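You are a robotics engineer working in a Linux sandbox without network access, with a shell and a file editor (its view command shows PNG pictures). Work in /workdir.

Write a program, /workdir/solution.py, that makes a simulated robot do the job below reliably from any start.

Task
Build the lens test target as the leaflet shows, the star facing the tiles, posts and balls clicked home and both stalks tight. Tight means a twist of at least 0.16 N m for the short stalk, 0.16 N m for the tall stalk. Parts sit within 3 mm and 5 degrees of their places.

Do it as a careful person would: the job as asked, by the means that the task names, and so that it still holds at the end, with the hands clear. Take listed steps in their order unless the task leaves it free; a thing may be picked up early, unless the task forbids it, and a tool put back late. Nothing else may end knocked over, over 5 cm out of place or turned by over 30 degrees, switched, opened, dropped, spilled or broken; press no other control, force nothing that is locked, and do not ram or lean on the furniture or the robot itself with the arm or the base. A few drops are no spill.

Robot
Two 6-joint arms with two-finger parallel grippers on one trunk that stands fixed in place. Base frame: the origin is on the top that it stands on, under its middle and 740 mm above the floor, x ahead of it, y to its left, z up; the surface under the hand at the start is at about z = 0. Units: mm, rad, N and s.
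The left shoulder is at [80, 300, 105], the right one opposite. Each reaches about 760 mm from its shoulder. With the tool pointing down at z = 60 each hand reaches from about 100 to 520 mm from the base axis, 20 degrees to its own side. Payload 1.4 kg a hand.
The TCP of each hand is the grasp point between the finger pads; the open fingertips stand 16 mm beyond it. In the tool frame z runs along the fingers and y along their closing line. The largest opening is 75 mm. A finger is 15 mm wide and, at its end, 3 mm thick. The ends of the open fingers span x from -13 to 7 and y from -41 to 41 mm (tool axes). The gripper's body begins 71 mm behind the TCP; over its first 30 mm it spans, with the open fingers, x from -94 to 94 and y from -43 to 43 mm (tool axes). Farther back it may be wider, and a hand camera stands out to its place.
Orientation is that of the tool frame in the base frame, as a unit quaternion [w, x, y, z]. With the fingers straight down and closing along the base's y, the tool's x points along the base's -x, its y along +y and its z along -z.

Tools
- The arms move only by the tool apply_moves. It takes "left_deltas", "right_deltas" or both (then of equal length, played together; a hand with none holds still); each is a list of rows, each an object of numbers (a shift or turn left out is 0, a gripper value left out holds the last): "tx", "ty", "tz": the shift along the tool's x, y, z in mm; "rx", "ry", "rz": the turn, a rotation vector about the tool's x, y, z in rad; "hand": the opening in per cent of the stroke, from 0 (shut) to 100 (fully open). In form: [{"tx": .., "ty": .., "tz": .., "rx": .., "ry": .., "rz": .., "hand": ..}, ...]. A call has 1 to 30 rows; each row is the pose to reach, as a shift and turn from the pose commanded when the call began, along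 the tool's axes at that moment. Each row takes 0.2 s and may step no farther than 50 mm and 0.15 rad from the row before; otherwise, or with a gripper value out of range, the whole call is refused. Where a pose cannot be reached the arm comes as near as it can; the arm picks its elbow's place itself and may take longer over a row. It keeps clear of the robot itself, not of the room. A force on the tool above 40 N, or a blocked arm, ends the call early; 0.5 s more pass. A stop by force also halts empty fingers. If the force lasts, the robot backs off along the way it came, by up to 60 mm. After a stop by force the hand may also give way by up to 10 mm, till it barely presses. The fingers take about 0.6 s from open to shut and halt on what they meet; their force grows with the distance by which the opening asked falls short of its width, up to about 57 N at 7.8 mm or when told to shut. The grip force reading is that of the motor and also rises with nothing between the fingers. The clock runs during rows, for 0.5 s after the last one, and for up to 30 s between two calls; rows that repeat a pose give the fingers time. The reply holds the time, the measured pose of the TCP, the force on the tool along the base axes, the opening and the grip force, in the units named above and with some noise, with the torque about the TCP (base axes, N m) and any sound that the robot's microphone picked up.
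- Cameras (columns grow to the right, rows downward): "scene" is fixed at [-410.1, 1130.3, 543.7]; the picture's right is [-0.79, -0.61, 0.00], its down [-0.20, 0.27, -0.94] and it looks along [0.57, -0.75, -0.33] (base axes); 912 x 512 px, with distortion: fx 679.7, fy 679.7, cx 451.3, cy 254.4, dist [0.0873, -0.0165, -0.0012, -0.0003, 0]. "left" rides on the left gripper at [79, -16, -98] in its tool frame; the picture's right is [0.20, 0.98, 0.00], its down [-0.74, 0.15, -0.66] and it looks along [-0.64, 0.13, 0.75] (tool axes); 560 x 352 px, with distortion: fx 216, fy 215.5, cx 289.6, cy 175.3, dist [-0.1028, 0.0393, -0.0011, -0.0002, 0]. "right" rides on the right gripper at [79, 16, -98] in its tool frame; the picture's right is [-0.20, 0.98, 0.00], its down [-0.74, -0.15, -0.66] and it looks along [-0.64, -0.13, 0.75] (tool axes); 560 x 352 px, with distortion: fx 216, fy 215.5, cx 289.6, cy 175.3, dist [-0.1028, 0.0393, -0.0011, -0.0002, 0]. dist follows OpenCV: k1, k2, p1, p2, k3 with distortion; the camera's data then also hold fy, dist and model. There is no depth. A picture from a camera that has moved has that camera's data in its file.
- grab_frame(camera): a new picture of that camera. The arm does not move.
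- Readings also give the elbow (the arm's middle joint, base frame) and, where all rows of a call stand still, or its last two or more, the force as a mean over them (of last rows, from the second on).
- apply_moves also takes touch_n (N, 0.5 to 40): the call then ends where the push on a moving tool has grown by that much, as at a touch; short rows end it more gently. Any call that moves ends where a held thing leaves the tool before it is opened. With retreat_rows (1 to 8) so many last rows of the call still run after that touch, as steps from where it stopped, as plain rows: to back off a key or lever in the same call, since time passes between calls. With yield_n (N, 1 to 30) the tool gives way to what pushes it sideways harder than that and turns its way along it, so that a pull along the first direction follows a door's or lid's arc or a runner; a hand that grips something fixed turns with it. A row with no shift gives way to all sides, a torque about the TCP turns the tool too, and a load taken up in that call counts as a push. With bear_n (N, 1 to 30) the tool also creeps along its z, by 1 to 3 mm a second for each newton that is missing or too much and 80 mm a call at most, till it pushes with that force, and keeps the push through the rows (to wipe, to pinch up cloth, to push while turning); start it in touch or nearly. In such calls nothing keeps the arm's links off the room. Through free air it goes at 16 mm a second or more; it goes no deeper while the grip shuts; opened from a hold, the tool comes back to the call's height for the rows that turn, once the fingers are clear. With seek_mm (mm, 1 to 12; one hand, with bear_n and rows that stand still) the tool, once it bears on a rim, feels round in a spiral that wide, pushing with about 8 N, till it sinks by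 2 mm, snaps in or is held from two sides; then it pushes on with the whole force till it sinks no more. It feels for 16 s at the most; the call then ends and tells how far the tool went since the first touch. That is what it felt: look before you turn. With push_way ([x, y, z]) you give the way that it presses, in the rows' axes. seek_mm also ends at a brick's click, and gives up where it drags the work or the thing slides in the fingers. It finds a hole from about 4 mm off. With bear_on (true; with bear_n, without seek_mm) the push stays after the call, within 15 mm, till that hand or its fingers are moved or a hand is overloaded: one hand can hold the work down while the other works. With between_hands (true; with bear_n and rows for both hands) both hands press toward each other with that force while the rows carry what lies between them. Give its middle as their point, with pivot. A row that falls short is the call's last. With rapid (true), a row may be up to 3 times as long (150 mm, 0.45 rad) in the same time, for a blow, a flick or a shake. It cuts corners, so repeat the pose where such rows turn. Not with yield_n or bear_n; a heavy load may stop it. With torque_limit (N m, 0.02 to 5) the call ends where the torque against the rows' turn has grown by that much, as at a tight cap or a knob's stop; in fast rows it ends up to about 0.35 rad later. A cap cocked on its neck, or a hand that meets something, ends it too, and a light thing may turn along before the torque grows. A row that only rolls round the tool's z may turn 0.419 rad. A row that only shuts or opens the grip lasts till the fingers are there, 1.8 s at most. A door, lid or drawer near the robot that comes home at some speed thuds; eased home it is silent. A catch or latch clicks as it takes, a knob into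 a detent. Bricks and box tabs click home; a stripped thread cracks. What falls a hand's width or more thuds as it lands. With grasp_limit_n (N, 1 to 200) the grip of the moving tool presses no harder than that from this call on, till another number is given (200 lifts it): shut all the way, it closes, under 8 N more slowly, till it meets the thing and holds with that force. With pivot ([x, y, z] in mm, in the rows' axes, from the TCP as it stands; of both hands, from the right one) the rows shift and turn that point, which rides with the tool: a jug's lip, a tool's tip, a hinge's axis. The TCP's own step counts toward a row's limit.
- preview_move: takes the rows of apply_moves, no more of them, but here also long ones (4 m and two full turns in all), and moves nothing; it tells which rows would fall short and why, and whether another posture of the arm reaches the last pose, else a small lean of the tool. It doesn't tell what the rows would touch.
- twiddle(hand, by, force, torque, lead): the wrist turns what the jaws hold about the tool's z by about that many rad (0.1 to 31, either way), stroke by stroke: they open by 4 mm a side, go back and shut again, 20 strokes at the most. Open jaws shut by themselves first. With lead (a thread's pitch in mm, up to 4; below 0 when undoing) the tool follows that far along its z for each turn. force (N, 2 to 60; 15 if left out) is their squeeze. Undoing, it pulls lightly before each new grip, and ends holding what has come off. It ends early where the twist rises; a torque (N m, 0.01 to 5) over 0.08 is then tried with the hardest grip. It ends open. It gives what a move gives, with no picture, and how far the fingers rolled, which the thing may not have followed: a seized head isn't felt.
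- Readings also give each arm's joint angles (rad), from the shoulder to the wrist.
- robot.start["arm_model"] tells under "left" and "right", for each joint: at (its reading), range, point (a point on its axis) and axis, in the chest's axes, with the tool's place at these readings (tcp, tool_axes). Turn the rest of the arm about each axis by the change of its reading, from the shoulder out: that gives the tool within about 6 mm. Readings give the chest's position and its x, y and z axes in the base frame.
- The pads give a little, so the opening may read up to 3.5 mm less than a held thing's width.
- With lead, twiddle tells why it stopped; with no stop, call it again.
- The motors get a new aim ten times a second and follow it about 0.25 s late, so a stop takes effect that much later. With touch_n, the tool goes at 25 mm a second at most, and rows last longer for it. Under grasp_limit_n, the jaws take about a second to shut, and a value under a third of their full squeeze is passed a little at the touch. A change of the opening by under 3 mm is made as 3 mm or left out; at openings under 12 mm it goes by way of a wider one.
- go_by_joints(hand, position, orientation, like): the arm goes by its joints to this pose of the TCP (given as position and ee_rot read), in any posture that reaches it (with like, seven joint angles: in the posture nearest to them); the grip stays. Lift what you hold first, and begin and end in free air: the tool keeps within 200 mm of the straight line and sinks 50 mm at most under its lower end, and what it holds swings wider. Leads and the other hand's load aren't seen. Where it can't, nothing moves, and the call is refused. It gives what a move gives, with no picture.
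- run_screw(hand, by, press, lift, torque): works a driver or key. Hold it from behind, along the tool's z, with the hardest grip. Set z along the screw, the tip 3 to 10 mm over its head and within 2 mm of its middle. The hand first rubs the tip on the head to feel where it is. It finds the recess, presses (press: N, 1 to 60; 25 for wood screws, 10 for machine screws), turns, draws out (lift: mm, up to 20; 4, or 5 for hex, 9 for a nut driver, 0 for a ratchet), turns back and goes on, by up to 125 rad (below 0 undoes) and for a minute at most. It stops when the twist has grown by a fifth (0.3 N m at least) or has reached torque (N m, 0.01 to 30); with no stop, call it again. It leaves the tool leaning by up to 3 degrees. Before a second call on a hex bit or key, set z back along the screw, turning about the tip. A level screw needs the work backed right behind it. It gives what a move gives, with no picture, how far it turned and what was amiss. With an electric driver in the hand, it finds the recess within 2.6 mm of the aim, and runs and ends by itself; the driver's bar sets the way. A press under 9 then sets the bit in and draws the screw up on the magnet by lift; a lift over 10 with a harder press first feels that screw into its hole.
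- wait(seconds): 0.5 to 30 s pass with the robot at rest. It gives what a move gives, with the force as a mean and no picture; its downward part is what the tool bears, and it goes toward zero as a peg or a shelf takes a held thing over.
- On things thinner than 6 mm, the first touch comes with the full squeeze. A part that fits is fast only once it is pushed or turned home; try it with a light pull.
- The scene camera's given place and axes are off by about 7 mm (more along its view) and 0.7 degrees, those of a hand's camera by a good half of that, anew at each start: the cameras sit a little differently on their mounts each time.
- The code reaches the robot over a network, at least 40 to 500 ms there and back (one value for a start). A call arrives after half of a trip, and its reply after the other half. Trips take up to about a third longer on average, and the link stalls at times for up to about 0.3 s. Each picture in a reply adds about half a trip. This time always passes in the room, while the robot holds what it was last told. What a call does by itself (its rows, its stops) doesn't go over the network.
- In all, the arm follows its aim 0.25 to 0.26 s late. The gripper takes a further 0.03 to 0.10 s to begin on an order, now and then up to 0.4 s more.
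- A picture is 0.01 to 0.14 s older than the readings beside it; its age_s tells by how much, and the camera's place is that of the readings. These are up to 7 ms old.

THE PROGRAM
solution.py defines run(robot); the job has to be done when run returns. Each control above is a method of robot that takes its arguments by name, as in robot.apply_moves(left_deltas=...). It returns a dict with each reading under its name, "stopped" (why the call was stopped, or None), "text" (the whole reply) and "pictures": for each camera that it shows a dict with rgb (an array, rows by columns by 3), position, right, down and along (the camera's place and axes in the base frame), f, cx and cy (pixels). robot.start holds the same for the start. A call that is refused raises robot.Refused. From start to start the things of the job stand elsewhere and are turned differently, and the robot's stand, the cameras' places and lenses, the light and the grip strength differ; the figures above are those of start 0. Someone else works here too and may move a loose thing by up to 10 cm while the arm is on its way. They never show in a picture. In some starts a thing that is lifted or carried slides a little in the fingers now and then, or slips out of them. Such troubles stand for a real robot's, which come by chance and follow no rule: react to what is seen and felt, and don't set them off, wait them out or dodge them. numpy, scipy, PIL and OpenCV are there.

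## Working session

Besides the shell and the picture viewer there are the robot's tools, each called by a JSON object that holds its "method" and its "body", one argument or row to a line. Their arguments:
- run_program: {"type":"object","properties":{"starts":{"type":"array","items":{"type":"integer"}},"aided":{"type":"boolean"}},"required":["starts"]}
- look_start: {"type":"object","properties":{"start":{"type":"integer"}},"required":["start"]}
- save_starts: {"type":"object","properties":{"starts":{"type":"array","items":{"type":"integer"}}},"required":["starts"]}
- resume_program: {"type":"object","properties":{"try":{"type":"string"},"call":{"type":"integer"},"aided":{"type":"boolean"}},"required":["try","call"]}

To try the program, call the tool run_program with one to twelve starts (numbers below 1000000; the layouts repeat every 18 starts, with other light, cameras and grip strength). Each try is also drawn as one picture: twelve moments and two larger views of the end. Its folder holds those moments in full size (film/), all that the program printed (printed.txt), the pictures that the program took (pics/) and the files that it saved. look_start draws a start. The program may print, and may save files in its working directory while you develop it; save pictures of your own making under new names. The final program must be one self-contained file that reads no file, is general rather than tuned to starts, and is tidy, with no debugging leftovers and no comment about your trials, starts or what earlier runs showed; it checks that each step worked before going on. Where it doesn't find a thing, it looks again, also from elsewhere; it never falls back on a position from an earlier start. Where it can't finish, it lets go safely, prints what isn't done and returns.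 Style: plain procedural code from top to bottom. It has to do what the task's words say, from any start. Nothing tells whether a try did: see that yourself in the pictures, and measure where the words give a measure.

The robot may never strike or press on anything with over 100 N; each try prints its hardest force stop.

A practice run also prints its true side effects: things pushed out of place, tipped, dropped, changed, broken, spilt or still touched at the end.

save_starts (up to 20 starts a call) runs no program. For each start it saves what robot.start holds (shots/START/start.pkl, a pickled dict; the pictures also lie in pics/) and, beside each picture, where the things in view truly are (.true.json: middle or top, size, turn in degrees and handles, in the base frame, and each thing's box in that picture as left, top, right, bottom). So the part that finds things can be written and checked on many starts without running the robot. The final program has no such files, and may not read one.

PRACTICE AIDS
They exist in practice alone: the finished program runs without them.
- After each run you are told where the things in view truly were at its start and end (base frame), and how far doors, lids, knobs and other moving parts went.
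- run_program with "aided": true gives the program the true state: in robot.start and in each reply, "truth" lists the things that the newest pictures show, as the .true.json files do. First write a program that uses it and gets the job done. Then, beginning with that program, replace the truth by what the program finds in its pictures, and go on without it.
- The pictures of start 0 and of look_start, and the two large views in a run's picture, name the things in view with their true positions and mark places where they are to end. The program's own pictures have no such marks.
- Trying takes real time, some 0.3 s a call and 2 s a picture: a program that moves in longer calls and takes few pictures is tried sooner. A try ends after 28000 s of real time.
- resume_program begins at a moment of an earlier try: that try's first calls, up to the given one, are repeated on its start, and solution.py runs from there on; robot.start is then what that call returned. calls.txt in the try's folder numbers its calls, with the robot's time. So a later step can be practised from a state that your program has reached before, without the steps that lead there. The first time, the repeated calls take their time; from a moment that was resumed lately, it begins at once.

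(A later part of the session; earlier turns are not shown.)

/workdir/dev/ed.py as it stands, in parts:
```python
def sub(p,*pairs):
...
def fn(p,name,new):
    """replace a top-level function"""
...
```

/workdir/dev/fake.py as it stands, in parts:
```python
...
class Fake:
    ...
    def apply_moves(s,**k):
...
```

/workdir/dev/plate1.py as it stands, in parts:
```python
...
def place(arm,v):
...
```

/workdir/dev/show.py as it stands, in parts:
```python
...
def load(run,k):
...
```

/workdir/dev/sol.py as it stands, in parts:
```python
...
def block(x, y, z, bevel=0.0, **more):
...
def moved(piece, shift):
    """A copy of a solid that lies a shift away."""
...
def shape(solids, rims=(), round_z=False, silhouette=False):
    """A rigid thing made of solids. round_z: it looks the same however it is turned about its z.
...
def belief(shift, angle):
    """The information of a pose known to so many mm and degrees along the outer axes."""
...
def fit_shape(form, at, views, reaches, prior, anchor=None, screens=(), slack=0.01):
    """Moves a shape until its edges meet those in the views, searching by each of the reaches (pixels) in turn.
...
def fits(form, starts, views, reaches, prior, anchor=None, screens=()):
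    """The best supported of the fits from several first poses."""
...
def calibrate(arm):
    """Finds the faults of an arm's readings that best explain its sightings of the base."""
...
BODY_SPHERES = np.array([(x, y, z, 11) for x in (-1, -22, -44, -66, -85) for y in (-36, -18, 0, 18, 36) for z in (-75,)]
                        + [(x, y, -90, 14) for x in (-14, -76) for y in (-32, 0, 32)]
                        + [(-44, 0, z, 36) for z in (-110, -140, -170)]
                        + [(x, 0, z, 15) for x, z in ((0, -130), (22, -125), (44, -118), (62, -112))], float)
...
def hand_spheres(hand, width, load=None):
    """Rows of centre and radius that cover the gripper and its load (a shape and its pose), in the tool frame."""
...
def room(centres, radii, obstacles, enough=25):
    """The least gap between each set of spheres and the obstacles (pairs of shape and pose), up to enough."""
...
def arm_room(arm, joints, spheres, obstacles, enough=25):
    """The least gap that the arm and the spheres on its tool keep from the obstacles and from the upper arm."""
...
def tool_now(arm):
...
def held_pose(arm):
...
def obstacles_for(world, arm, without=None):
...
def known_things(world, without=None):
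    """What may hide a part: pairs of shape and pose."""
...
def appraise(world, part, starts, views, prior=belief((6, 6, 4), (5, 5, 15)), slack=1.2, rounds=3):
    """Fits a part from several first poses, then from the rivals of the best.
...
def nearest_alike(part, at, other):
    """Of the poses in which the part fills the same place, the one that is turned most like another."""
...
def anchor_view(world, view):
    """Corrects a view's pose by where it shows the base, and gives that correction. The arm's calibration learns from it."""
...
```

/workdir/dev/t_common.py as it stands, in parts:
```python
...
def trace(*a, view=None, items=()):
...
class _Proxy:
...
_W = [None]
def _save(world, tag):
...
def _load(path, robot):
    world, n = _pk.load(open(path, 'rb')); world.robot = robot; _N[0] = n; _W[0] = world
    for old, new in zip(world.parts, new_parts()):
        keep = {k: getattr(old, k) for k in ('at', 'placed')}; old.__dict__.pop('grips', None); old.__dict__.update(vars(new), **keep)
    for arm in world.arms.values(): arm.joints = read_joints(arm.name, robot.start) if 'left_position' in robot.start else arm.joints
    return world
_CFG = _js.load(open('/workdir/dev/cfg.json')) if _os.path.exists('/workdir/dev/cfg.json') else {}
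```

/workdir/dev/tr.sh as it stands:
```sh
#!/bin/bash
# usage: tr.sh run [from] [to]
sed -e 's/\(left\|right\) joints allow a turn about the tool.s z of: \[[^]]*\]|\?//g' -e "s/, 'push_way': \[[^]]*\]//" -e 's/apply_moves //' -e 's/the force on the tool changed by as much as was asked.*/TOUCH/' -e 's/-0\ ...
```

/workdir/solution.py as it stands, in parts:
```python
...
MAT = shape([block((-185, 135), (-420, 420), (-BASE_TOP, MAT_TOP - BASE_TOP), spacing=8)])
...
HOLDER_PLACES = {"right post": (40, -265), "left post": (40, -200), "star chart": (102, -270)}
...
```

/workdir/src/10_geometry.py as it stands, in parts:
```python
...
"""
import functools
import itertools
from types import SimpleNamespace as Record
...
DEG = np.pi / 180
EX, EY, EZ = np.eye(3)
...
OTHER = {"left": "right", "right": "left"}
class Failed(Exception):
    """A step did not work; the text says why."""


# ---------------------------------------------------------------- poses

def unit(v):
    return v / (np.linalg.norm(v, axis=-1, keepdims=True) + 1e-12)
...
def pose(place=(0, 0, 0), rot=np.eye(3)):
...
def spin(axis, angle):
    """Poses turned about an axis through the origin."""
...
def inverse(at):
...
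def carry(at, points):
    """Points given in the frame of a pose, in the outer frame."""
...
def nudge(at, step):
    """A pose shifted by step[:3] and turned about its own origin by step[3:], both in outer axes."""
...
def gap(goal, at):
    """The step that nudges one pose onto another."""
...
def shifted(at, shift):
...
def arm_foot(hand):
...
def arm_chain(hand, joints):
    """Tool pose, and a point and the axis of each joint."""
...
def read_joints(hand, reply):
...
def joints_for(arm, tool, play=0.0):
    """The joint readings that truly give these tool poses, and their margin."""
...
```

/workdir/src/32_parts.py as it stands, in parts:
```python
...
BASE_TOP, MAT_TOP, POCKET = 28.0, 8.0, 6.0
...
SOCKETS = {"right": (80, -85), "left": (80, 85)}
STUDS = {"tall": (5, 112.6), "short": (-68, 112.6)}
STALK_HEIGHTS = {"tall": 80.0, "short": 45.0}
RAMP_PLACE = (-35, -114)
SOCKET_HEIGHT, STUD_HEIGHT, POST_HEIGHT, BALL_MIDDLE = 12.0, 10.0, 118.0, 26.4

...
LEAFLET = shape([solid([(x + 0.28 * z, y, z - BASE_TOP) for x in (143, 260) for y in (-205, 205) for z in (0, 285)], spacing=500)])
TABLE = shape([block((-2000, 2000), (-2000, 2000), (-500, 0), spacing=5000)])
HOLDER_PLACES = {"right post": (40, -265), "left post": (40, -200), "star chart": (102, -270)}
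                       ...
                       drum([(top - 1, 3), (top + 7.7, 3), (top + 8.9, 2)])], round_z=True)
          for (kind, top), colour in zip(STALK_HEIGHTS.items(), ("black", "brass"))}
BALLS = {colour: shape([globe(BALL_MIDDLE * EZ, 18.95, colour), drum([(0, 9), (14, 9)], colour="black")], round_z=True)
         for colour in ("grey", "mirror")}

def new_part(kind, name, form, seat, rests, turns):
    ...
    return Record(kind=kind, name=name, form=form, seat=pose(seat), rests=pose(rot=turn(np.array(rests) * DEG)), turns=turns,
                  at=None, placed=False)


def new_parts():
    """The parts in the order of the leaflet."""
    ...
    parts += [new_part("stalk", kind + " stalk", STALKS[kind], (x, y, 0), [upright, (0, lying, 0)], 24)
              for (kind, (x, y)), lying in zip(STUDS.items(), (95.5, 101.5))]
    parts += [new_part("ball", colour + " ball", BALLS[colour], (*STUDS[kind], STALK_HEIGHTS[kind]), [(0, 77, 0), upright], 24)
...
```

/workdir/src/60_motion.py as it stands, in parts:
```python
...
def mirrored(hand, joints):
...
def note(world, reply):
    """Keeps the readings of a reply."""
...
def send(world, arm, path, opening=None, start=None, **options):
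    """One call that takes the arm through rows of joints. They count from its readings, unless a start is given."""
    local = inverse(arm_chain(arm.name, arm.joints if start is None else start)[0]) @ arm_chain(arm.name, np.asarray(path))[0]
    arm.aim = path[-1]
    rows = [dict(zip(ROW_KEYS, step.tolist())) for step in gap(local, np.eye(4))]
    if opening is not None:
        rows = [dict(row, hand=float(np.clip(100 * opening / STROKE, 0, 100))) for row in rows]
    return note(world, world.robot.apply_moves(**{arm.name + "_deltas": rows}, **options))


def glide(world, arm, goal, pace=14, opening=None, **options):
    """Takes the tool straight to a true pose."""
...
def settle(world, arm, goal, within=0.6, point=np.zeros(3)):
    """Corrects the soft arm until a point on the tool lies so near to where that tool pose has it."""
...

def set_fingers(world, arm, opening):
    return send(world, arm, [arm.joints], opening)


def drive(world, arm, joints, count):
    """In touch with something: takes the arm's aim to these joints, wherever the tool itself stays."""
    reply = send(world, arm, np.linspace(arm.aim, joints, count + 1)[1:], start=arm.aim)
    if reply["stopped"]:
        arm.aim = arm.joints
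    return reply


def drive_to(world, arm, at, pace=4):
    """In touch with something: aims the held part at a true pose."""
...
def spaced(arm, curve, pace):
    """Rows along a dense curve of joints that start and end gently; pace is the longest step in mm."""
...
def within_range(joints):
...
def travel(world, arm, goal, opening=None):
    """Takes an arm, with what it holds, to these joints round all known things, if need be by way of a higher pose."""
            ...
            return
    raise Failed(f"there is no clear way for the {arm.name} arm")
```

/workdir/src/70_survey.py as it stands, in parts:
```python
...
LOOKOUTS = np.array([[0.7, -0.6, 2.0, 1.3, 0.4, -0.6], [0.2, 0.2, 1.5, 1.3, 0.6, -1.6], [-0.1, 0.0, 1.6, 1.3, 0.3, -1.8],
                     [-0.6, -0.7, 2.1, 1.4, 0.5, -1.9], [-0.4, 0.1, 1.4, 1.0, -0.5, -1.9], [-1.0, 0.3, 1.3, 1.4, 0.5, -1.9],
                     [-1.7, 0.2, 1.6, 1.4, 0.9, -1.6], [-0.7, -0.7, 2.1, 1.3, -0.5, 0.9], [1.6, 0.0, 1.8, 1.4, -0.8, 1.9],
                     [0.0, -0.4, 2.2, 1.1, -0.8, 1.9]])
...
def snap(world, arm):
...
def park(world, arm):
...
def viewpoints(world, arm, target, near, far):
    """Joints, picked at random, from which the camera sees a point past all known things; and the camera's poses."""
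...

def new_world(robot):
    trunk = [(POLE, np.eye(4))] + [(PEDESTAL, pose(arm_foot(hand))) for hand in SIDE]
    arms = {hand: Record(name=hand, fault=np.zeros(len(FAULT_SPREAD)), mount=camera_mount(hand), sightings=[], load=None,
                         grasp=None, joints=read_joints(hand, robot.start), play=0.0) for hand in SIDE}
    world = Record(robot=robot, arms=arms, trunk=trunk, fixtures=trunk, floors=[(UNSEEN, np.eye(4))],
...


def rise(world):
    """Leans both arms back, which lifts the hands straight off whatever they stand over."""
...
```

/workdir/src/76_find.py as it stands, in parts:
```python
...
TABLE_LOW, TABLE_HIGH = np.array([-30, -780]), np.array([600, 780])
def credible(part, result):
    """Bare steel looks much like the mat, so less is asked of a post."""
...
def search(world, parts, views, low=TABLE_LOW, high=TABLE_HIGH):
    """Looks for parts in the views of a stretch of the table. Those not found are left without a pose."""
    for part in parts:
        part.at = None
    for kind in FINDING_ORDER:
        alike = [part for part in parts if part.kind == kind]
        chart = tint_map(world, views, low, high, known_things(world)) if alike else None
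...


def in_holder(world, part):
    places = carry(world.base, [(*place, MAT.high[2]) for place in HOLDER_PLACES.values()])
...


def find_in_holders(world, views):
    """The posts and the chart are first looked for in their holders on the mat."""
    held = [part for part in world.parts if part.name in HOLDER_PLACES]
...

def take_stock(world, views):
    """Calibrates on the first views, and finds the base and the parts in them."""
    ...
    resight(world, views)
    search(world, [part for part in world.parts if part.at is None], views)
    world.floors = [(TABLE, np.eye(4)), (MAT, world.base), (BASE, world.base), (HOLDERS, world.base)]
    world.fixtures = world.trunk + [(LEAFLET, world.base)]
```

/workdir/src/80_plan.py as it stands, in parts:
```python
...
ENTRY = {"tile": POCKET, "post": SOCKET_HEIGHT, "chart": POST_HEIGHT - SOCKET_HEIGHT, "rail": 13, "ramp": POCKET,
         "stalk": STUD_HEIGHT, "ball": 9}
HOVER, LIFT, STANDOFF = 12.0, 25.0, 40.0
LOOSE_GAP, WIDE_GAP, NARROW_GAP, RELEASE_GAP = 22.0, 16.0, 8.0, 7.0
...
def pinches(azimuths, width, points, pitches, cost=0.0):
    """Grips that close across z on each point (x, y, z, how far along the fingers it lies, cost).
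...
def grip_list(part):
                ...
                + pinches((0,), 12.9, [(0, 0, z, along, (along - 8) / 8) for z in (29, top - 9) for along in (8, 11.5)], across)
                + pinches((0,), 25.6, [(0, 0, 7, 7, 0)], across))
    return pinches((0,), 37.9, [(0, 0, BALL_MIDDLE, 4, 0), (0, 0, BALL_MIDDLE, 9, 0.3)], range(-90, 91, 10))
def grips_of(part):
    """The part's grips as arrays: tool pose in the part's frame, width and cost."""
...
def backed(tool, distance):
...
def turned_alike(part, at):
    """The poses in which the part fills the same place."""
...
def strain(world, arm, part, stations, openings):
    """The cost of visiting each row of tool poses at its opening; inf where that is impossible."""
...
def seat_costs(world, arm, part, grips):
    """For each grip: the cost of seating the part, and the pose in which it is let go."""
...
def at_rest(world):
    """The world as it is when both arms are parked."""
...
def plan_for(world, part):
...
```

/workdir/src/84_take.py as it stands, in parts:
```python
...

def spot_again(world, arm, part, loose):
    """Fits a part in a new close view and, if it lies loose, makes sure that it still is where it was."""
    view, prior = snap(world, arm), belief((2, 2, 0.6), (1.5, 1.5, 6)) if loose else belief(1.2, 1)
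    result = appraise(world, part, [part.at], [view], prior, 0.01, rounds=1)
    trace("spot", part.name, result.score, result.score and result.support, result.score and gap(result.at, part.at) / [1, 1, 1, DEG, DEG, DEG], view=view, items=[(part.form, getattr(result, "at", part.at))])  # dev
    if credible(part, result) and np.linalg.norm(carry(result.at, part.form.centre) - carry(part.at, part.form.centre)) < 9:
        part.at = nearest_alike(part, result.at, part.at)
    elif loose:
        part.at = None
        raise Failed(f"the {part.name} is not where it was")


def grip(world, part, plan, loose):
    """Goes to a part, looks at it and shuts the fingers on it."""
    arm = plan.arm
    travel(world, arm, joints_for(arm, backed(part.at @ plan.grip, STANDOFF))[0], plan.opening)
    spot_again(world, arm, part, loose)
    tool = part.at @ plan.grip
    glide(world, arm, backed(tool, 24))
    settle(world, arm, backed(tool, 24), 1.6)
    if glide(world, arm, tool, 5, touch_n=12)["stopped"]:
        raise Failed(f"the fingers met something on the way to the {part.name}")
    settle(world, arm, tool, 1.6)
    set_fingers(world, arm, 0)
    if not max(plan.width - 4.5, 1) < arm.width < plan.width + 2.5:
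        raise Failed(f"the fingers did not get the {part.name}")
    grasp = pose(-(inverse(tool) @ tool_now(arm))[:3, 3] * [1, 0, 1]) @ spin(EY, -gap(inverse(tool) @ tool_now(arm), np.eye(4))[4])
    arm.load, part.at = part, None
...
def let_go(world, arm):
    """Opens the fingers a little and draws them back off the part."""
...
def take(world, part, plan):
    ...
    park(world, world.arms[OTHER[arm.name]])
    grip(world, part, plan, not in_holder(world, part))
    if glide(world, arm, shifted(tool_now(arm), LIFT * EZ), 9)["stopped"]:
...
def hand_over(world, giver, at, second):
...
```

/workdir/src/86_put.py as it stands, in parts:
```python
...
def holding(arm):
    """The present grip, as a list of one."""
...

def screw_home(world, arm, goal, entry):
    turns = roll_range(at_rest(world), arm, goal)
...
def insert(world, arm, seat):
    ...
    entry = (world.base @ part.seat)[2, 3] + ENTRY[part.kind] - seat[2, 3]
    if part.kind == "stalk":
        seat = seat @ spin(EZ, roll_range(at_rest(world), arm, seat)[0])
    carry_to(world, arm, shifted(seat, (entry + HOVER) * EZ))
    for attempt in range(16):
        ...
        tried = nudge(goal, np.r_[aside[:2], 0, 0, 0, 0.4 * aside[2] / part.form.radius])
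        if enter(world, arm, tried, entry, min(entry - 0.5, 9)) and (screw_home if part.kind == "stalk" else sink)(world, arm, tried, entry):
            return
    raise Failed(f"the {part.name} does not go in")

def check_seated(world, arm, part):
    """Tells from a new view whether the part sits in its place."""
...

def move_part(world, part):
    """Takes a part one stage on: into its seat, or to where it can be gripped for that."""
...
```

```bash
cd /workdir/dev; cat build.py; cat p0.py; python3 - <<'E'
from ed import *
sub('32_parts.py',
 ('STUDS = {"tall": (5, 112.6), "short": (-68, 112.6)}','STUDS = {"short": (-68, 112.6), "tall": (5, 112.6)}'),
 ('STALK_HEIGHTS = {"tall": 80.0, "short": 45.0}','STALK_HEIGHTS = {"short": 45.0, "tall": 80.0}'),
 ('zip(STALK_HEIGHTS.items(), ("black", "brass"))','zip(STALK_HEIGHTS.items(), ("brass", "black"))'),
 ('for colour in ("grey", "mirror")}','for colour in ("mirror", "grey")}'),
 ('(95.5, 101.5)','(101.5, 95.5)'),
 ('at=None, placed=False)','at=None, last=None, plan=None, placed=False)'),
 ('TABLE = shape(','# Other things may lie on the table beyond the ends of the mat.\nOUTSKIRTS = shape([block((-200, 400), y, (-BASE_TOP, 60), spacing=5000) for y in ((-1200, -570), (570, 1200))])\nTABLE = shape('))
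sub('76_find.py',('world.trunk + [(LEAFLET, world.base)]','world.trunk + [(LEAFLET, world.base), (OUTSKIRTS, world.base)]'))
sub('60_motion.py',
 ('    return note(world, world.robot.apply_moves(**{arm.name + "_deltas": rows}, **options))\n',
  '''    reply = note(world, world.robot.apply_moves(**{arm.name + "_deltas": rows}, **options))
    for one in world.arms.values():
        if one.load and one.width < one.held_width / 2:
            part, one.load = one.load, None
            part.at, part.last = None, tool_now(one)[:3, 3]
            raise Failed(f"the {part.name} slipped out of the fingers")
    return reply
'''),
 ('''def set_fingers(world, arm, opening):
    return send(world, arm, [arm.joints], opening)
''','''def set_fingers(world, arm, opening):
    """Opens or shuts the fingers, and leaves the arm's aim as it is."""
    return send(world, arm, [arm.aim], opening, start=arm.aim)
'''))
sub('70_survey.py',('grasp=None, joints=read_joints(hand, robot.start), play=0.0)','grasp=None, joints=read_joints(hand, robot.start), aim=None, play=0.0)'),
 ('def new_world(robot):','''def look_round(world, target):
    """Pictures of a place from several sides, taken with the fingers well above whatever may lie there."""
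    views, ways = [], np.zeros((1, 3))
    for arm in sorted(world.arms.values(), key=lambda arm: np.linalg.norm(arm_foot(arm.name) - target)):
        if len(views) > 3:
            break
        park(world, world.arms[OTHER[arm.name]])
        joints, cameras = viewpoints(world, arm, target, 220, 420)
        sights = unit(cameras[:, :3, 3] - target)
        merits = (arm_chain(arm.name, joints)[0][:, 2, 3] > 130) * (sights[:, 2] > 0.55) / np.linalg.norm(cameras[:, :3, 3] - target, axis=1)
        for _ in range(min(4 - len(views) // 2, np.count_nonzero(merits))):
            index = (merits * cdist(sights, ways).min(1)).argmax()
            ways = np.vstack([ways, sights[index]])
            with contextlib.suppress(NoWay):
                travel(world, arm, joints[index], 13)
                views.append(snap(world, arm))
    return views


def new_world(robot):'''))
sub('10_geometry.py',('import functools\n','import contextlib\nimport functools\n'),
 ('''    """A step did not work; the text says why."""
''','''    """A step did not work; the text says why."""


class NoWay(Failed):
    """An arm has no clear way to a pose, and has not moved."""
'''))
sub('60_motion.py',('raise Failed(f"there is no clear way','raise NoWay(f"there is no clear way'))
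sub('76_find.py',('def in_holder(','''def find(world, part):
    """Looks for a part round where it last was, and then all over the table."""
    for attempt in range(4):
        if part.last is not None and attempt % 2 == 0:
            middle, reach = np.clip(part.last[:2], TABLE_LOW + 100, TABLE_HIGH - 100), 170 + 50 * attempt
            views, low, high = look_round(world, np.r_[middle, BASE_TOP]), middle - reach, middle + reach
        else:
            views, low, high = [view for arm in world.arms.values() for view in tour(world, arm, 0.12)], TABLE_LOW, TABLE_HIGH
        search(world, [part], views, np.maximum(low, TABLE_LOW), np.minimum(high, TABLE_HIGH))
        if part.at is not None:
            return
    raise Failed(f"the {part.name} is nowhere to be seen")


def in_holder('''))
fn('70_survey.py','tour','''
def tour(world, arm, stray=0.0):
    """Pictures from the lookouts of one arm, or from poses that stray so far from them."""
    park(world, world.arms[OTHER[arm.name]])
    views, obstacles = [], obstacles_for(world, arm)
    for number, joints in enumerate(LOOKOUTS):
        joints = within_range(mirrored(arm.name, joints) + world.dice.uniform(-stray, stray, 6)) if stray else mirrored(arm.name, joints)
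        if not stray or arm_room(arm, joints[None], hand_spheres(arm.name, 35), obstacles)[0] > 20:
            with contextlib.suppress(NoWay):
                travel(world, arm, joints, 35 if number % 3 == 0 else 13)
                views.append(snap(world, arm))
    return views
''')
fn('84_take.py','spot_again','''
def spot_again(world, arm, part, loose):
    """Fits a part in a new close view and, if it lies loose, makes sure that it still is where it was."""
    view, prior = snap(world, arm), belief((2, 2, 0.6), (1.5, 1.5, 6)) if loose else belief(1.2, 1)
    result = appraise(world, part, [part.at], [view], prior, 0.01, rounds=1)
    trace("spot", part.name, result.score, result.score and result.support, result.score and gap(result.at, part.at) / [1, 1, 1, DEG, DEG, DEG], view=view, items=[(part.form, getattr(result, "at", part.at))])  # dev
    if credible(part, result) and np.linalg.norm(carry(result.at, part.form.centre) - carry(part.at, part.form.centre)) < 9:
        part.at = nearest_alike(part, result.at, part.at)
    elif loose:
        raise Failed(f"the {part.name} is not where it was")


def pinch(world, arm, tool, width, name):
    """Takes the open fingers straight on to a tool pose and shuts them on something so wide. Else they open and draw back."""
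    opening = arm.width
    glide(world, arm, backed(tool, 24))
    settle(world, arm, backed(tool, 24), 1.6)
    if not glide(world, arm, tool, 5, touch_n=12)["stopped"]:
        settle(world, arm, tool, 1.6)
        set_fingers(world, arm, 0)
        if max(width - 4.5, 1) < arm.width < width + 2.5:
            return
        set_fingers(world, arm, max(opening, arm.width + RELEASE_GAP))
    glide(world, arm, backed(tool, STANDOFF))
    raise Failed(f"the fingers did not get the {name}")
''')
fn('84_take.py','grip','''
def grip(world, part, plan, loose):
    """Goes to a part, looks at it and shuts the fingers on it. From then on its old place no longer counts."""
    arm = plan.arm
    travel(world, arm, joints_for(arm, backed(part.at @ plan.grip, STANDOFF))[0], plan.opening)
    try:
        spot_again(world, arm, part, loose)
        tool = part.at @ plan.grip
        pinch(world, arm, tool, plan.width, part.name)
    finally:
        part.at, part.last = None, tool_now(arm)[:3, 3]
    grasp = pose(-(inverse(tool) @ tool_now(arm))[:3, 3] * [1, 0, 1]) @ spin(EY, -gap(inverse(tool) @ tool_now(arm), np.eye(4))[4])
    arm.load, arm.held_width = part, arm.width
    arm.grasp = arm.taken = grasp @ plan.grasp
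''')
fn('86_put.py','screw_home','''
def run_down(world, arm, goal, entry):
    """Screws the entered stalk down by its shaft, stroke by stroke, till the twist rises."""
    turns, opening = roll_range(at_rest(world), arm, goal), arm.width + 9
    trace("range", turns[[0, -1]] / DEG)  # dev
    if np.ptp(turns) < 15 * DEG:
        raise Failed(f"there is no room to turn the {arm.load.name}")
    poses = shifted(goal, (entry - THREAD_LEAD_IN) * EZ) @ spin(EZ, turns)
    drive_to(world, arm, poses[0])
    rows = spaced(arm, joints_for(arm, poses @ inverse(arm.grasp))[0], 10)
    for turned in np.arange(0, 7, np.ptp(turns) / (2 * np.pi)):
        reply = send(world, arm, rows, start=arm.aim, **({"torque_limit": 0.18} if turned > 3 else {}))
        trace("stroke", turned, reply[arm.name + "_moment"][2], reply["stopped"], gap(held_pose(arm), goal)[:3], arm.force)  # dev
        if reply["stopped"]:
            arm.aim = arm.joints
            break
        set_fingers(world, arm, opening)
        send(world, arm, np.vstack([rows[-2::-1], joints_for(arm, poses[0] @ inverse(arm.grasp))[0]]), start=arm.aim)
        set_fingers(world, arm, 0)
    return True


def tighten(world, part):
    """Takes a stalk by its knurled foot and turns it in small steps, till the twist shows that it is tight."""
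    grips = np.array([grip[0] for grip in pinches((0,), FOOT_WIDTH, [(0, 0, 9, 9, 0)], range(-40, 41, 10))])
    grips = grips[room(carry(grips, BODY_SPHERES[:, :3]), BODY_SPHERES[:, 3], [(part.form, np.eye(4))]) > 8]
    steps = spin(EZ, -np.arange(16) * 3 * DEG)
    paths = (turned_alike(part, part.at)[:, None, None] @ steps @ grips[:, None]).reshape(-1, len(steps), 4, 4)
    stations = np.concatenate([paths[:, ::5], backed(paths[:, ::5], 18), backed(paths[:, ::15], STANDOFF)], 1)
    arms, opening = list(world.arms.values()), FOOT_WIDTH + 12
    costs = np.array([strain(at_rest(world), arm, part, stations, np.full(len(paths), opening)) for arm in arms])
    costs += 1 + paths[:, 0, 2, 2] + world.dice.uniform(0, 0.2, costs.shape)
    which, best = np.unravel_index(costs.argmin(), costs.shape)
    trace("tighten", arms[which].name, costs.min(), paths[best, 0, :3, 2])  # dev
    if not np.isfinite(costs.min()):
        raise Failed(f"no grip reaches the foot of the {part.name}")
    arm = arms[which]
    park(world, arms[1 - which])
    travel(world, arm, joints_for(arm, backed(paths[best, 0], STANDOFF))[0], opening)
    path = inverse(anchor_view(world, snap(world, arm))) @ paths[best]
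    rows = joints_for(arm, path)[0]
    pinch(world, arm, path[0], FOOT_WIDTH, part.name)
    for _ in range(10):
        set_fingers(world, arm, opening)
        drive(world, arm, rows[0], 2)
        idle = np.mean([drive(world, arm, row, 2)[arm.name + "_moment"][2] for row in rows[1:3]])
        set_fingers(world, arm, 0)
        twists = []
        while len(twists) < len(rows) - 3 and max(twists, default=0) < 2 * TIGHT:
            twists.append(drive(world, arm, rows[3 + len(twists)], 2)[arm.name + "_moment"][2] - idle)
        set_fingers(world, arm, opening)
        trace("twists", idle, np.array(twists) * 100)  # dev
        tight = max(twists) >= 2 * TIGHT or np.median(twists) > 1.25 * TIGHT
        if tight:
            break
        send(world, arm, rows[-3::-2], start=arm.aim)
    glide(world, arm, backed(tool_now(arm), 30))
    if not tight:
        raise Failed(f"the {part.name} does not get tight")
    print(f"The {part.name} took a twist of {max(twists):.2f} N m.")
''')
sub('32_parts.py',('SOCKET_HEIGHT, STUD_HEIGHT,','FOOT_WIDTH, THREAD_LEAD_IN, TIGHT = 25.6, 6.5, 0.16\nSOCKET_HEIGHT, STUD_HEIGHT,'))
sub('80_plan.py',('pinches((0,), 25.6,','pinches((0,), FOOT_WIDTH,'))
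sub('86_put.py',('''        if enter(world, arm, tried, entry, min(entry - 0.5, 9)) and (screw_home if part.kind == "stalk" else sink)(world, arm, tried, entry):
''','''        if enter(world, arm, tried, entry, depth) and finish(world, arm, tried, entry):
'''),('''    if part.kind == "stalk":
        seat = seat @ spin(EZ, roll_range(at_rest(world), arm, seat)[0])
''','''    depth, finish = min(entry - 0.5, 9), sink
    if part.kind == "stalk":
        seat, depth, finish = seat @ spin(EZ, roll_range(at_rest(world), arm, seat)[0]), THREAD_LEAD_IN, run_down
'''))
fn('86_put.py','check_seated','''
def seat_fits(world, part, seat, views):
    """The part fitted as it should sit, and fitted freely round there."""
    screens, entry = known_things(world, part), min(ENTRY[part.kind], 13)
    home = fit_shape(part.form, seat, views, (3, 2, 2), belief(0.6, 0.8), None, screens, 0.5)
    starts = [home.at] + [nudge(seat, (x, y, entry, 0, 0, 0)) for x, y in ((0, 0), (3, 3), (3, -3), (-3, 3), (-3, -3))]
    return home, fits(part.form, starts, views, (6, 4, 3, 2), belief(4, 7), None, screens)


def check_seated(world, arm, part):
    """Tells from a new view, or in doubt from several, whether the part sits in its place."""
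    seat, views = nearest_alike(part, world.base @ part.seat, part.at), [snap(world, arm)]
    for doubted in (False, True):
        views = look_round(world, seat[:3, 3]) if doubted else views
        for view in views:
            anchor_view(world, view)
        home, free = seat_fits(world, part, seat, views)
        miss = gap(free.at @ pose(part.form.centre), nearest_alike(part, seat, free.at) @ pose(part.form.centre))
        trace("seated", part.name, home.support, home.count, "free", free.support, miss / [1, 1, 1, DEG, DEG, DEG], view=views[0], items=[(part.form, free.at), (part.form, home.at)])  # dev
        near = np.linalg.norm(miss[:3]) < 3 and np.linalg.norm(miss[3:]) < 5 * DEG
        if home.support > 0.25 and (near or home.support > 0.75 * free.support):
            part.at = seat
            return True
    part.at, part.last = free.at if free.support > 0.4 else None, seat[:3, 3]
    return False
''')
fn('86_put.py','move_part','')
open('/workdir/src/90_run.py','w').write('''

# ---------------------------------------------------------------- the job

def holder_of(world, part):
    return next((arm for arm in world.arms.values() if arm.load is part), None)


def move_part(world, part):
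    """Takes a part one stage on: into its seat, or to where it can be gripped for that.
    A part that is still held after a mishap is put down for a new grip; only the chart cannot be."""
    for arm in world.arms.values():
        calibrate(arm)
    afresh = holder_of(world, part) is not None and part.kind != "chart"
    if holder_of(world, part) is None:
        if part.at is None:
            find(world, part)
        part.plan = plan_for(world, part)
        trace("PLAN", part.name, part.plan.arm.name, part.plan.cost, "spot" if part.plan.spot is not None else "meet" if part.plan.meeting is not None else "direct", part.plan.grip[:3, 3], part.plan.grip[:3, 2])  # dev
        take(world, part, part.plan)
    arm, plan = holder_of(world, part), part.plan
    if plan.meeting is not None and arm is plan.arm and not afresh:
        arm = hand_over(world, arm, plan.meeting, plan.second)
    (cost,), (seat,) = seat_costs(at_rest(world), arm, part, holding(arm))
    park(world, world.arms[OTHER[arm.name]])
    if afresh or plan.spot is not None or not np.isfinite(cost):
        set_down(world, arm, plan.spot)
        return
    insert(world, arm, seat)
    let_go(world, arm)
    part.at = seat if part.kind != "chart" else world.base @ part.seat
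    part.placed = part.kind in ("post", "stalk", "ball") or check_seated(world, arm, part)
    if part.kind in ("post", "stalk", "ball"): seat_log(world, arm, part)  # dev


def build_in(world, part):
    """Puts a part in its place and makes it fast, starting over after each mishap."""
    for _ in range(10):
        _save(world, part.name)  # dev
        try:
            if not part.placed:
                move_part(world, part)
            if part.placed and part.kind == "stalk":
                tighten(world, part)
            if part.placed:
                return
        except (Failed, world.robot.Refused) as trouble:
            print(f"While working on the {part.name}: {trouble}.")
            trace("TROUBLE", part.name, trouble)  # dev
    raise Failed(f"the {part.name} could not be put in")


def survey(world):
    """Finds the base and the parts."""
    rise(world)
    views = [view for arm in world.arms.values() for view in tour(world, arm)]
    park(world, world.arms["right"])
    take_stock(world, views)


def stand_clear(world):
    """Puts down whatever the hands still hold and parks both arms."""
    for arm in world.arms.values():
        with contextlib.suppress(Failed, world.robot.Refused):
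            if arm.load:
                set_down(world, arm, None)
        with contextlib.suppress(Failed, world.robot.Refused):
            park(world, arm)


def run(robot):
    world, done = new_world(robot), []
    try:
        survey(world)
        for part in world.parts:
            build_in(world, part)
            done.append(part.name)
    except (Failed, robot.Refused) as trouble:
        print(f"Stopped: {trouble}.")
    stand_clear(world)
    missing = [part.name for part in world.parts if part.name not in done]
    print("Not done: " + ", ".join(missing) + "." if missing else "The lens test target is built.")
''')
E
cat > t_full.py <<'E'
import traceback as _tb
def seat_log(world, arm, part):
    view=snap(world,arm);anchor_view(world,view);seat=part.at
    home,free=seat_fits(world,part,seat,[view])
    miss = gap(free.at @ pose(part.form.centre), nearest_alike(part, seat, free.at) @ pose(part.form.centre))
    trace("seated", part.name, home.support, home.count, "free", free.support, miss / [1, 1, 1, DEG, DEG, DEG], view=view, items=[(part.form, free.at), (part.form, home.at)])
def run(robot):
    robot=_Proxy(robot)
    try:
        if _CFG.get('resume'):
            world=_load(_CFG['resume'],robot)
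        else:
            world=_W[0]=new_world(robot);survey(world)
        for k in _CFG.get('parts',range(18)):
            part=world.parts[k]
            if not part.placed or _CFG.get('again'): build_in(world,part)
        _save(world,'built')
        stand_clear(world)
        views=look_round(world,carry(world.base,(0,0,30)))
        for view in views: anchor_view(world,view)
        for part in world.parts:
            if part.placed:
                home,free=seat_fits(world,part,part.at,views)
                miss = gap(free.at @ pose(part.form.centre), nearest_alike(part, part.at, free.at) @ pose(part.form.centre))
                trace("final", part.name, home.support, home.count, "free", free.support, miss / [1, 1, 1, DEG, DEG, DEG])
        stand_clear(world)
        print('built')
    except Exception:
        trace(_tb.format_exc().replace('\n','\n%d '%_N[0]));print('CRASH',_tb.format_exc()[-200:])
    _save(_W[0],'end')
E
python3 - <<'E'
s=open('t_common.py').read()
a=s.index("    for old, new in zip(world.parts");b=s.index("    for arm in world.arms.values(): arm.joints")
s=s[:a]+'''    olds = {p.name: p for p in world.parts}; world.parts = []
    for new in new_parts():
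        old = olds[new.name]; keep = {k: getattr(old, k, None) for k in ('at', 'placed', 'last', 'plan')}; old.__dict__.pop('grips', None); old.__dict__.update(vars(new), **keep); world.parts.append(old); grips_of(old)
    world.fixtures = world.trunk + [(LEAFLET, world.base), (OUTSKIRTS, world.base)]
    for arm in world.arms.values(): arm.held_width = getattr(arm, 'held_width', arm.width)
'''+s[b:]
open('t_common.py','w').write(s)
E
grep -n "def let_go" -A 9 ../src/84_take.py
```

```text
import glob,sys,os,re
src=''.join(open(f).read().rstrip('\n')+'\n' if i==0 else '\n\n'+open(f).read().strip('\n')+'\n' for i,f in enumerate(sorted(glob.glob('/workdir/src/[0-9]*.py'))))
open('/workdir/dev/sol.py','w').write(src+'\n\ndef trace(*a,**k): pass\n')
if sys.argv[1:]==['final']:
    out=''.join(l for l in src.splitlines(True) if not l.rstrip().endswith('# dev'))
    open('/workdir/solution.py','w').write(out)
elif len(sys.argv)>1:
    open('/workdir/solution.py','w').write(src+''.join('\n\n'+open('/workdir/dev/'+t).read() for t in sys.argv[1:]))
from d2 import *
def pit(g): return round(np.arccos(-g[2,2].clip(-1,1))/DEG)
def prep(n):
    w,V=det(n)
    for old,new in zip(w.parts,new_parts()):
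        at=old.at;old.__dict__.update(vars(new));old.at=at
    for a in w.arms.values(): a.joints=mirrored(a.name,PARKED)
    for p in w.parts:
        if p.name in HOLDER_PLACES: p.at=pose(np.r_[p.at[:2,3],MAT_TOP],w.base[:3,:3])
        elif p.at is not None: p.at=settled(w,p,p.at)
    return w
if __name__=='__main__':
  for n in map(int,sys.argv[1:]):
    w=prep(n);out=[];t=time.time()
    for p in w.parts:
        if p.at is None: continue
        try:
            t1=time.time();pl=plan_for(w,p);t1=time.time()-t1
            (pl.cost>2 or pl.spot is not None) and out.append('%s:%s%.1f/%d%s%s'%(p.name[:2]+p.kind[:1],pl.arm.name[0].upper(),pl.cost,pit(inverse(pl.grasp)),'*' if pl.spot is not None else '>%d'%pit(p.grips.at[pl.second]) if pl.meeting is not None else '','(%ds)'%t1 if t1>6 else ''))
        except Failed as e: out.append(p.name+' FAIL')
        p.at=w.base@p.seat
    print(n,'%ds'%(time.time()-t),w.base[:2,3].round(),' '.join(out),flush=True)
49:def let_go(world, arm):
50-    """Opens the fingers a little and draws them back off the part."""
51-    part, at = arm.load, held_pose(arm)
52-    set_fingers(world, arm, arm.width + 1 + RELEASE_GAP)
53-    arm.load = None
54-    glide(world, arm, backed(tool_now(arm), 30))
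55-    return at
56-
57-
58-def take(world, part, plan):
```

```bash
cd /workdir/dev; python3 - <<'E'
from ed import *
sub('60_motion.py',('''    for one in world.arms.values():
        if one.load and one.width''','''    arm.aim = arm.joints if reply["stopped"] else path[-1]
    for one in world.arms.values():
        if one.load and one.width'''),('    arm.aim = path[-1]\n    rows','    rows'),
('''    reply = send(world, arm, np.linspace(arm.aim, joints, count + 1)[1:], start=arm.aim)
    if reply["stopped"]:
        arm.aim = arm.joints
    return reply
''','''    return send(world, arm, np.linspace(arm.aim, joints, count + 1)[1:], start=arm.aim)
'''))
sub('86_put.py',('''        if reply["stopped"]:
            arm.aim = arm.joints
            break
''','''        if reply["stopped"]:
            break
'''))
fn('84_take.py','grip','''
def grip(world, part, plan, loose):
    """Goes to a part, looks at it and shuts the fingers on it. Whether or not that works, its old pose no longer counts."""
    arm, part.last = plan.arm, part.at[:3, 3]
    try:
        travel(world, arm, joints_for(arm, backed(part.at @ plan.grip, STANDOFF))[0], plan.opening)
        spot_again(world, arm, part, loose)
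        tool = part.at @ plan.grip
        pinch(world, arm, tool, plan.width, part.name)
    finally:
        part.at = None
    grasp = pose(-(inverse(tool) @ tool_now(arm))[:3, 3] * [1, 0, 1]) @ spin(EY, -gap(inverse(tool) @ tool_now(arm), np.eye(4))[4])
    arm.load, arm.held_width = part, arm.width
    arm.grasp = arm.taken = grasp @ plan.grasp
''')
fn('76_find.py','in_holder','')
fn('76_find.py','find_in_holders','')
fn('76_find.py','find','''
def holder_pose(world, part):
    return world.base @ pose([*HOLDER_PLACES[part.name], MAT.high[2]])


def in_holder(world, part, place):
    return part.name in HOLDER_PLACES and np.linalg.norm(holder_pose(world, part)[:2, 3] - place[:2]) < 12


def find_in_holders(world, parts, views):
    """The posts and the chart are first looked for in their holders on the mat, unless they were carried off."""
    held = [part for part in parts if part.name in HOLDER_PLACES and (part.last is None or in_holder(world, part, part.last))]
    for part in held:
        part.at = holder_pose(world, part)
    for part in held:
        result = appraise(world, part, [part.at @ spin(EY, lean * DEG) for lean in (-3, 3)], views, belief((3, 3, 1), 2), rounds=1)
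        part.at = result.at if credible(part, result) else None
        trace("found", part.name, result.score, result.score and result.at[:3, 3])  # dev


def find(world, part):
    """Looks for a part round where it last was, and then all over the table."""
    for attempt in range(4):
        if part.last is not None and attempt % 2 == 0:
            middle, reach = np.clip(part.last[:2], TABLE_LOW + 100, TABLE_HIGH - 100), 170 + 50 * attempt
            views, low, high = look_round(world, np.r_[middle, BASE_TOP]), middle - reach, middle + reach
        else:
            views, low, high = [view for arm in world.arms.values() for view in tour(world, arm, 0.12)], TABLE_LOW, TABLE_HIGH
        if len(views) > 1:
            find_in_holders(world, [part], views)
            search(world, [part], views, np.maximum(low, TABLE_LOW), np.minimum(high, TABLE_HIGH))
        trace("FIND", part.name, attempt, len(views), part.at is not None and part.at[:3, 3])  # dev
        if part.at is not None:
            return
    raise Failed(f"the {part.name} is nowhere to be seen")
''')
sub('76_find.py',('find_in_holders(world, views)\n','find_in_holders(world, world.parts, views)\n'),
('search(world, [part for part in world.parts if part.at is None], views)','search(world, world.parts, views)'),
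('''    """Looks for parts in the views of a stretch of the table. Those not found are left without a pose."""
    for part in parts:
        part.at = None
''','''    """Looks, in the views of a stretch of the table, for those of the parts that have no pose."""
'''),('if part.kind == kind]','if part.kind == kind and part.at is None]'))
sub('84_take.py',('not in_holder(world, part))','not in_holder(world, part, part.at[:3, 3]))'))
E
grep -n "in_holder" ../src/*.py | grep -v 76_; echo '{"parts":[14,15,16,17],"resume":"/workdir/runs/014_start5/w/243.pkl"}' > cfg.json; python3 build.py t_common.py t_full.py; python3 -c "import ast;ast.parse(open('/workdir/solution.py').read())"; grep -n "def _save" -B1 -A3 t_common.py; ls /workdir/runs/014_start5/w
```

```text
../src/84_take.py:61:    grip(world, part, plan, not in_holder(world, part, part.at[:3, 3]))
29-_W = [None]
30:def _save(world, tag):
31-    r = world.robot; world.robot = None; _os.makedirs('w', exist_ok=True)
32-    _pk.dump((world, _N[0]), open('w/%d.pkl' % _N[0], 'wb')); world.robot = r; trace('== saved', tag)
33-def _load(path, robot):
103.pkl
183.pkl
205.pkl
221.pkl
243.pkl
75.pkl
```

{"method": "resume_program", "body": {
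  "try": "014_start5",
  "call": 243
}}

```text
start 5: the program ran to its end; ended at 1086 s after 315 calls; force stops 0; side effects: none; picture: runs/025_start5/film.png
truly, at the start (base frame, mm): target base middle [380.0, 30.0, 24.0], turned -90.0 degrees; white tile middle [505.0, 424.0, 17.0], turned -108.0 degrees; grey tile middle [223.0, 254.0, 17.0], turned -27.0 degrees; black tile middle [238.0, 174.0, 17.0], turned 178.0 degrees; teal tile middle [513.0, 369.0, 17.0], turned 149.0 degrees; purple tile middle [443.0, 213.0, 17.0], turned -59.0 degrees; yellow tile middle [290.0, 255.0, 17.0], turned 170.0 degrees; red tile middle [363.0, 416.0, 17.0], turned 8.0 degrees; green tile middle [506.0, 288.0, 17.0], turned -105.0 degrees; blue tile middle [361.0, 329.0, 17.0], turned -133.0 degrees; star chart middle [482.0, -240.0, 59.0], turned -90.0 degrees; focus ramp middle [343.0, -325.0, 42.0], turned 88.0 degrees; grooved post middle [420.0, -170.0, 74.0], turned -90.0 degrees; grooved post middle [420.0, -235.0, 74.0], turned -90.0 degrees; short stalk middle [345.0, -170.0, 35.0], turned -90.0 degrees; mirror ball middle [275.0, -183.0, 25.0], turned 77.0 degrees
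truly, at the end (base frame, mm): target base middle [380.0, 30.0, 24.0], turned -90.0 degrees; white tile middle [505.0, 424.0, 17.0], turned -108.0 degrees; grey tile middle [223.0, 254.0, 17.0], turned -27.0 degrees; black tile middle [238.0, 174.0, 17.0], turned 178.0 degrees; purple tile middle [443.0, 213.0, 17.0], turned -59.0 degrees; yellow tile middle [290.0, 255.0, 17.0], turned 170.0 degrees; red tile middle [363.0, 416.0, 17.0], turned 8.0 degrees; green tile middle [506.0, 288.0, 17.0], turned -105.0 degrees; blue tile middle [361.0, 329.0, 17.0], turned -133.0 degrees; star chart middle [460.0, 30.0, 93.0], turned -90.0 degrees; orange rail middle [461.0, 31.0, 152.0], turned -90.0 degrees; focus ramp middle [345.0, -84.0, 55.0], turned -90.0 degrees; grooved post middle [460.0, 115.0, 94.0], turned -89.0 degrees; grooved post middle [460.0, -55.0, 94.0], turned -90.0 degrees; short stalk middle [312.0, 143.0, 55.0], turned 152.0 degrees; mirror ball middle [312.0, 143.0, 96.0], turned 115.0 degrees
The short stalk took a twist of 0.35 N m.
The tall stalk took a twist of 0.48 N m.
built
```

```bash
cd /workdir/dev; W=150 ./tr.sh 025_start5 | grep -v 'first\|  >\|creep\|settle\|witness\| base ' 
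```

```text
243 == saved short stalk
243 PLAN short stalk left 4.56 spot [-3.0 5.1 41.4] [0.3 -0.6 -0.8]
247 spot short stalk 0.50 0.79 [0.5 -0.7 0.4 0.4 0.1 0] <v1>
253 in hand 0.79 78 [0 0.3 -1.0 0 0.1 0] free 0.78 [0 0.2 -1.1 -0.1 0 0] <v2>
256 in hand 0.76 78 [-0.1 -0.2 -0.1 0.2 -0.1 0] free 0.82 [-0.3 -0.5 0.1 1.6 -0.7 0] <v3>
258 over [0.1 0.6 0.1 0 -0.3 0.4] F [-1.9 -0.8 1.3] -> 08
261 == saved short stalk
261 PLAN short stalk left 00 direct [0.0 -1.0 36.9] [0 0 -1.0]
263 spot short stalk 0.35 0.77 [-0.3 0 -0.1 -0.1 0.1 0] <v4>
268 in hand 0.75 67 [0.6 -0.3 0 0.1 -0.4 0] free 0.76 [0.9 -0.5 -0.8 0.2 0 0.1] <v5>
272 in hand 0.68 121 [-0.2 0.4 -0.7 -0.2 0.1 0] free 0.68 [-0.6 0.9 -0.9 2.4 1.7 0] <v8>
277 over [0.0 0.4 4.0 0.1 0 -0.1] F [2.8 -0.9 6.0] -> 4.88
277 range [0.0 -175.0]
279 stroke 00 05 None [0.3 0.3 3.5] [2.6 -2.2 3.2]
283 stroke 0.49 07 None [0.2 1.0 2.2] [4.3 -0.9 0.3]
287 stroke 0.97 08 None [0.7 1.0 3.0] [4.6 -4.7 0.1]
291 stroke 1.46 05 None [0.4 0.7 3.0] [0.7 -0.6 -0.6]
295 stroke 1.94 07 None [0.6 0.7 2.9] [-0.9 2.0 -0.3]
299 stroke 2.43 04 None [0.4 0.4 3.0] [3.5 -2.4 0]
303 stroke 2.92 0.10 None [0.4 0.2 2.7] [5.6 -4.2 -1.6]
307 stroke 3.40 09 None [0.3 0.7 2.9] [1.8 -1.1 0.5]
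311 stroke 3.89 -0.12 stopped in row 9 (left hand): the torque grew by the amount asked; the commanded pose is now the measured one [0.7 1.2 3.2] [4.0
314 seated short stalk 0.70 97 free 0.73 [-0.8 -0.4 1.7 0.5 -0.3 0] <v11>
314 tighten left 05 [0.0 0 -1.0]
329 twists 03 [27.0 35.0]
330 == saved tall stalk
330 PLAN tall stalk right 4.59 meet [-6.7 0 9.2] [1.0 0 -0.2]
333 spot tall stalk 0.29 0.45 [-3.5 -2.8 -0.1 0.3 0.4 -3.0] <v13>
339 in hand 0.30 110 [-0.5 -0.8 -0.2 0.1 0.1 -0.4] free 0.70 [0.3 -0.5 -1.2 1.4 1.3 1.0] <v14>
339 SLID
341 in hand 0.72 110 [0.1 0.1 0 0 0 0.1] free 0.73 [0.1 0.1 0 0 0 0.1] <v15>
343 spot tall stalk 0.43 0.76 [-0.8 0.8 -0.7 -0.1 -0.1 0] <v16>
351 in hand 0.76 102 [0.1 0.3 -0.1 0.1 0.1 0.2] free 0.76 [0.2 0.3 -0.1 0.1 0.1 0.2] <v17>
356 in hand 0.72 186 [-0.1 0 -0.5 0.2 0.1 0] free 0.72 [-0.1 0 -0.5 0.2 0.1 0] <v20>
361 over [-0.3 0.3 3.9 0 -0.1 -0.1] F [6.4 -3.9 5.5] -> 4.72
361 range [0.0 -75.0]
363 stroke 00 06 None [0.3 0.9 4.0] [3.3 -2.7 4.7]
367 stroke 0.21 07 None [-1.4 0.4 3.4] [-4.8 1.7 0.3]
371 stroke 0.42 04 None [-1.9 -0.5 3.3] [5.5 -3.7 3.6]
375 stroke 0.62 04 None [-1.3 0.6 3.7] [3.6 -3.1 2.2]
379 stroke 0.83 07 None [-2.0 0.1 3.2] [-3.7 1.8 0.2]
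383 stroke 1.04 0.10 None [-1.6 0.7 3.8] [-2.6 1.0 1.1]
387 stroke 1.25 08 None [-1.0 0.6 3.5] [4.1 -3.7 2.9]
391 stroke 1.46 07 None [-0.6 0.8 3.4] [2.5 -2.9 3.5]
395 stroke 1.67 07 None [-2.1 0.4 3.4] [1.5 -4.5 2.7]
399 stroke 1.88 0.10 None [-0.7 0.9 3.7] [3.5 -4.0 4.2]
403 stroke 2.08 09 None [-0.6 0.8 4.2] [4.2 -3.9 3.4]
407 stroke 2.29 06 None [-0.5 1.1 3.6] [3.7 -3.3 2.8]
411 stroke 2.50 0.10 None [-0.7 0.9 3.2] [-0.2 -1.0 2.5]
415 stroke 2.71 06 None [-0.6 1.2 3.3] [3.6 -2.9 4.3]
419 stroke 2.92 07 None [-1.4 0.7 3.6] [4.6 -4.8 2.3]
423 stroke 3.12 08 None [-1.3 0.7 3.5] [4.4 -3.7 4.8]
427 stroke 3.33 0.11 None [-0.5 1.2 4.0] [3.2 -3.7 4.6]
431 stroke 3.54 05 None [-0.9 0.9 3.5] [4.4 -2.9 5.0]
435 stroke 3.75 06 None [-0.8 1.1 3.7] [3.6 -3.1 3.4]
439 stroke 3.96 -0.12 stopped in row 7 (left hand): the torque grew by the amount asked; the commanded pose is now the measured one [-0.8 -0.2 3.3] [-
442 seated tall stalk 0.83 126 free 0.83 [0.0 0.4 0.4 0 0.1 0] <v23>
442 tighten left 2.99 [0 -0.3 -0.9]
461 twists 09 [14.0 15.0 25.0 29.0 48.0]
462 == saved mirror ball
462 PLAN mirror ball right 0.80 direct [-4.0 0.2 27.5] [0.9 0 -0.5]
465 spot mirror ball 0.39 0.82 [-1.6 -0.2 -0.3 -0.1 -0.3 0] <v25>
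472 in hand 0.73 60 [0.1 -0.5 -0.1 0 0.1 0.3] free 0.76 [-0.3 0.1 4.1 3.1 11.6 -0.9] <v26>
476 in hand 0.61 92 [-0.3 0 0.1 0 -0.9 0] free 0.62 [-0.3 0 0.1 -0.2 -0.8 0] <v29>
481 over [1.0 0.3 0.8 -0.1 0 -0.2] F [-2.3 -4.2 3.3] -> 1.77
482 over [1.9 -0.2 0.4 -0.2 -0.4 -0.2] F [-1.9 0.8 6.2] -> 3.39
483   press 5 [-2.5 -3.7 4.5] joints off [-2.0 -0.8 -3.1 -4.5 -1.2 1.3] trim [4.5 1.2 -1.3]
484   press 10 [-1.5 -2.7 10.9] joints off [-1.7 -1.5 -3.0 -6.7 -1.1 -0.9] trim [11.2 2.3 -0.4]
485   press 14 [-2.3 -3.4 16.9] joints off [-1.3 1.0 -14.2 10.5 2.1 -2.7] trim [0.7 0.2 2.3]
486 over [1.1 -0.8 -0.5 0 0 -0.2] F [-1.8 0.2 1.8] -> -0.53
489 seated mirror ball 0.63 72 free 0.64 [4.8 0.9 -0.4 0.9 5.4 0] <v32>
489 == saved grey ball
489 PLAN grey ball right 0.56 direct [-3.7 0 28.2] [0.8 0 -0.6]
492 spot grey ball 0.36 0.84 [-0.6 0.2 -0.3 -0.3 0 -0.2] <v33>
497 in hand 0.95 56 [-0.1 0.5 0 0 0 0.2] free 0.95 [-0.2 0.5 0 0.1 0.1 0.3] <v34>
502 in hand 0.88 110 [0.9 0.4 -0.2 -0.2 0.2 0] free 0.88 [0.9 0.4 -0.2 -0.2 0.3 0] <v37>
507 over [1.0 0.1 6.4 0.3 -0.4 0] F [1.1 2.8 7.4] -> 10.67
510 in hand 0.89 106 [0.9 0.4 -0.2 -0.4 0.5 0] free 0.89 [0.9 0.4 -0.2 -0.4 0.5 0] <v41>
515 over [0.0 0.9 6.7 0.5 -0.2 0.1] F [0.2 2.3 8.1] -> 11.47
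521 over [1.5 0.7 6.9 0.8 -0.6 -0.3] F [-5.4 -6.1 3.2] -> 7.89
527 over [1.3 -0.5 6.7 0.2 -0.7 -0.3] F [-5.2 -5.6 4.1] -> 8.29
530 in hand 0.86 106 [0.5 0.1 -0.2 -0.9 1.3 0] free 0.86 [0.5 0.1 -0.2 -1.0 1.4 -0.1] <v45>
535 over [0.3 1.3 3.4 0.5 -0.2 0] F [0.5 0.3 1.6] -> 3.44
536 over [0.7 1.0 1.7 0.3 -0.4 0] F [2.0 3.1 6.5] -> 5.20
537   press 5 [2.1 3.4 7.6] joints off [0.4 -4.6 -0.6 -8.8 -0.5 3.7] trim [8.8 0.5 -3.7]
538   press 10 [-0.7 -3.1 9.0] joints off [0.7 -0.5 -13.0 5.2 -0.5 0.5] trim [3.7 1.0 -4.2]
539   press 14 [0.3 0.7 16.9] joints off [0.6 -6.5 -4.1 -6.9 0.3 0.6] trim [10.6 0.8 -4.8]
540   press 18 [-0.5 0.8 19.2] joints off [1.4 -4.6 -5.7 0 -1.7 0.1] trim [10.6 2.4 -4.9]
541 over [0.4 0.7 1.3 0 -0.3 0] F [-1.6 -1.5 -2.5] -> 1.27
544 seated grey ball 0.87 72 free 0.87 [-0.2 0.1 0.7 -0.4 0.5 0] <v48>
544 == saved built
557 final right post 0.66 202 free 0.63 [1.7 -1.3 11.5 0.2 0.4 -9.6]
557 final left post 0.65 75 free 0.56 [-0.1 0.4 0.7 -0.2 -2.9 8.0]
557 final star chart 0.97 185 free 0.96 [0.1 0.2 3.5 -0.1 0.5 -0.2]
557 final rail 0.90 714 free 0.78 [0.4 1.1 0.8 0 -0.5 -0.3]
557 final ramp 0.82 164 free 0.80 [-0.8 -1.5 0.9 0.7 1.3 2.4]
557 final short stalk 0.75 149 free 0.72 [-0.1 0 0.1 0.7 -0.1 0]
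557 final tall stalk 0.64 92 free 0.66 [-0.6 -0.7 1.0 0.4 -0.1 0]
557 final mirror ball 0.74 208 free 0.72 [0.2 0.3 0.7 -0.1 -0.3 0]
557 final grey ball 0.88 73 free 0.80 [0.8 0 0.8 0.7 -10.9 0]
558 == saved end
```

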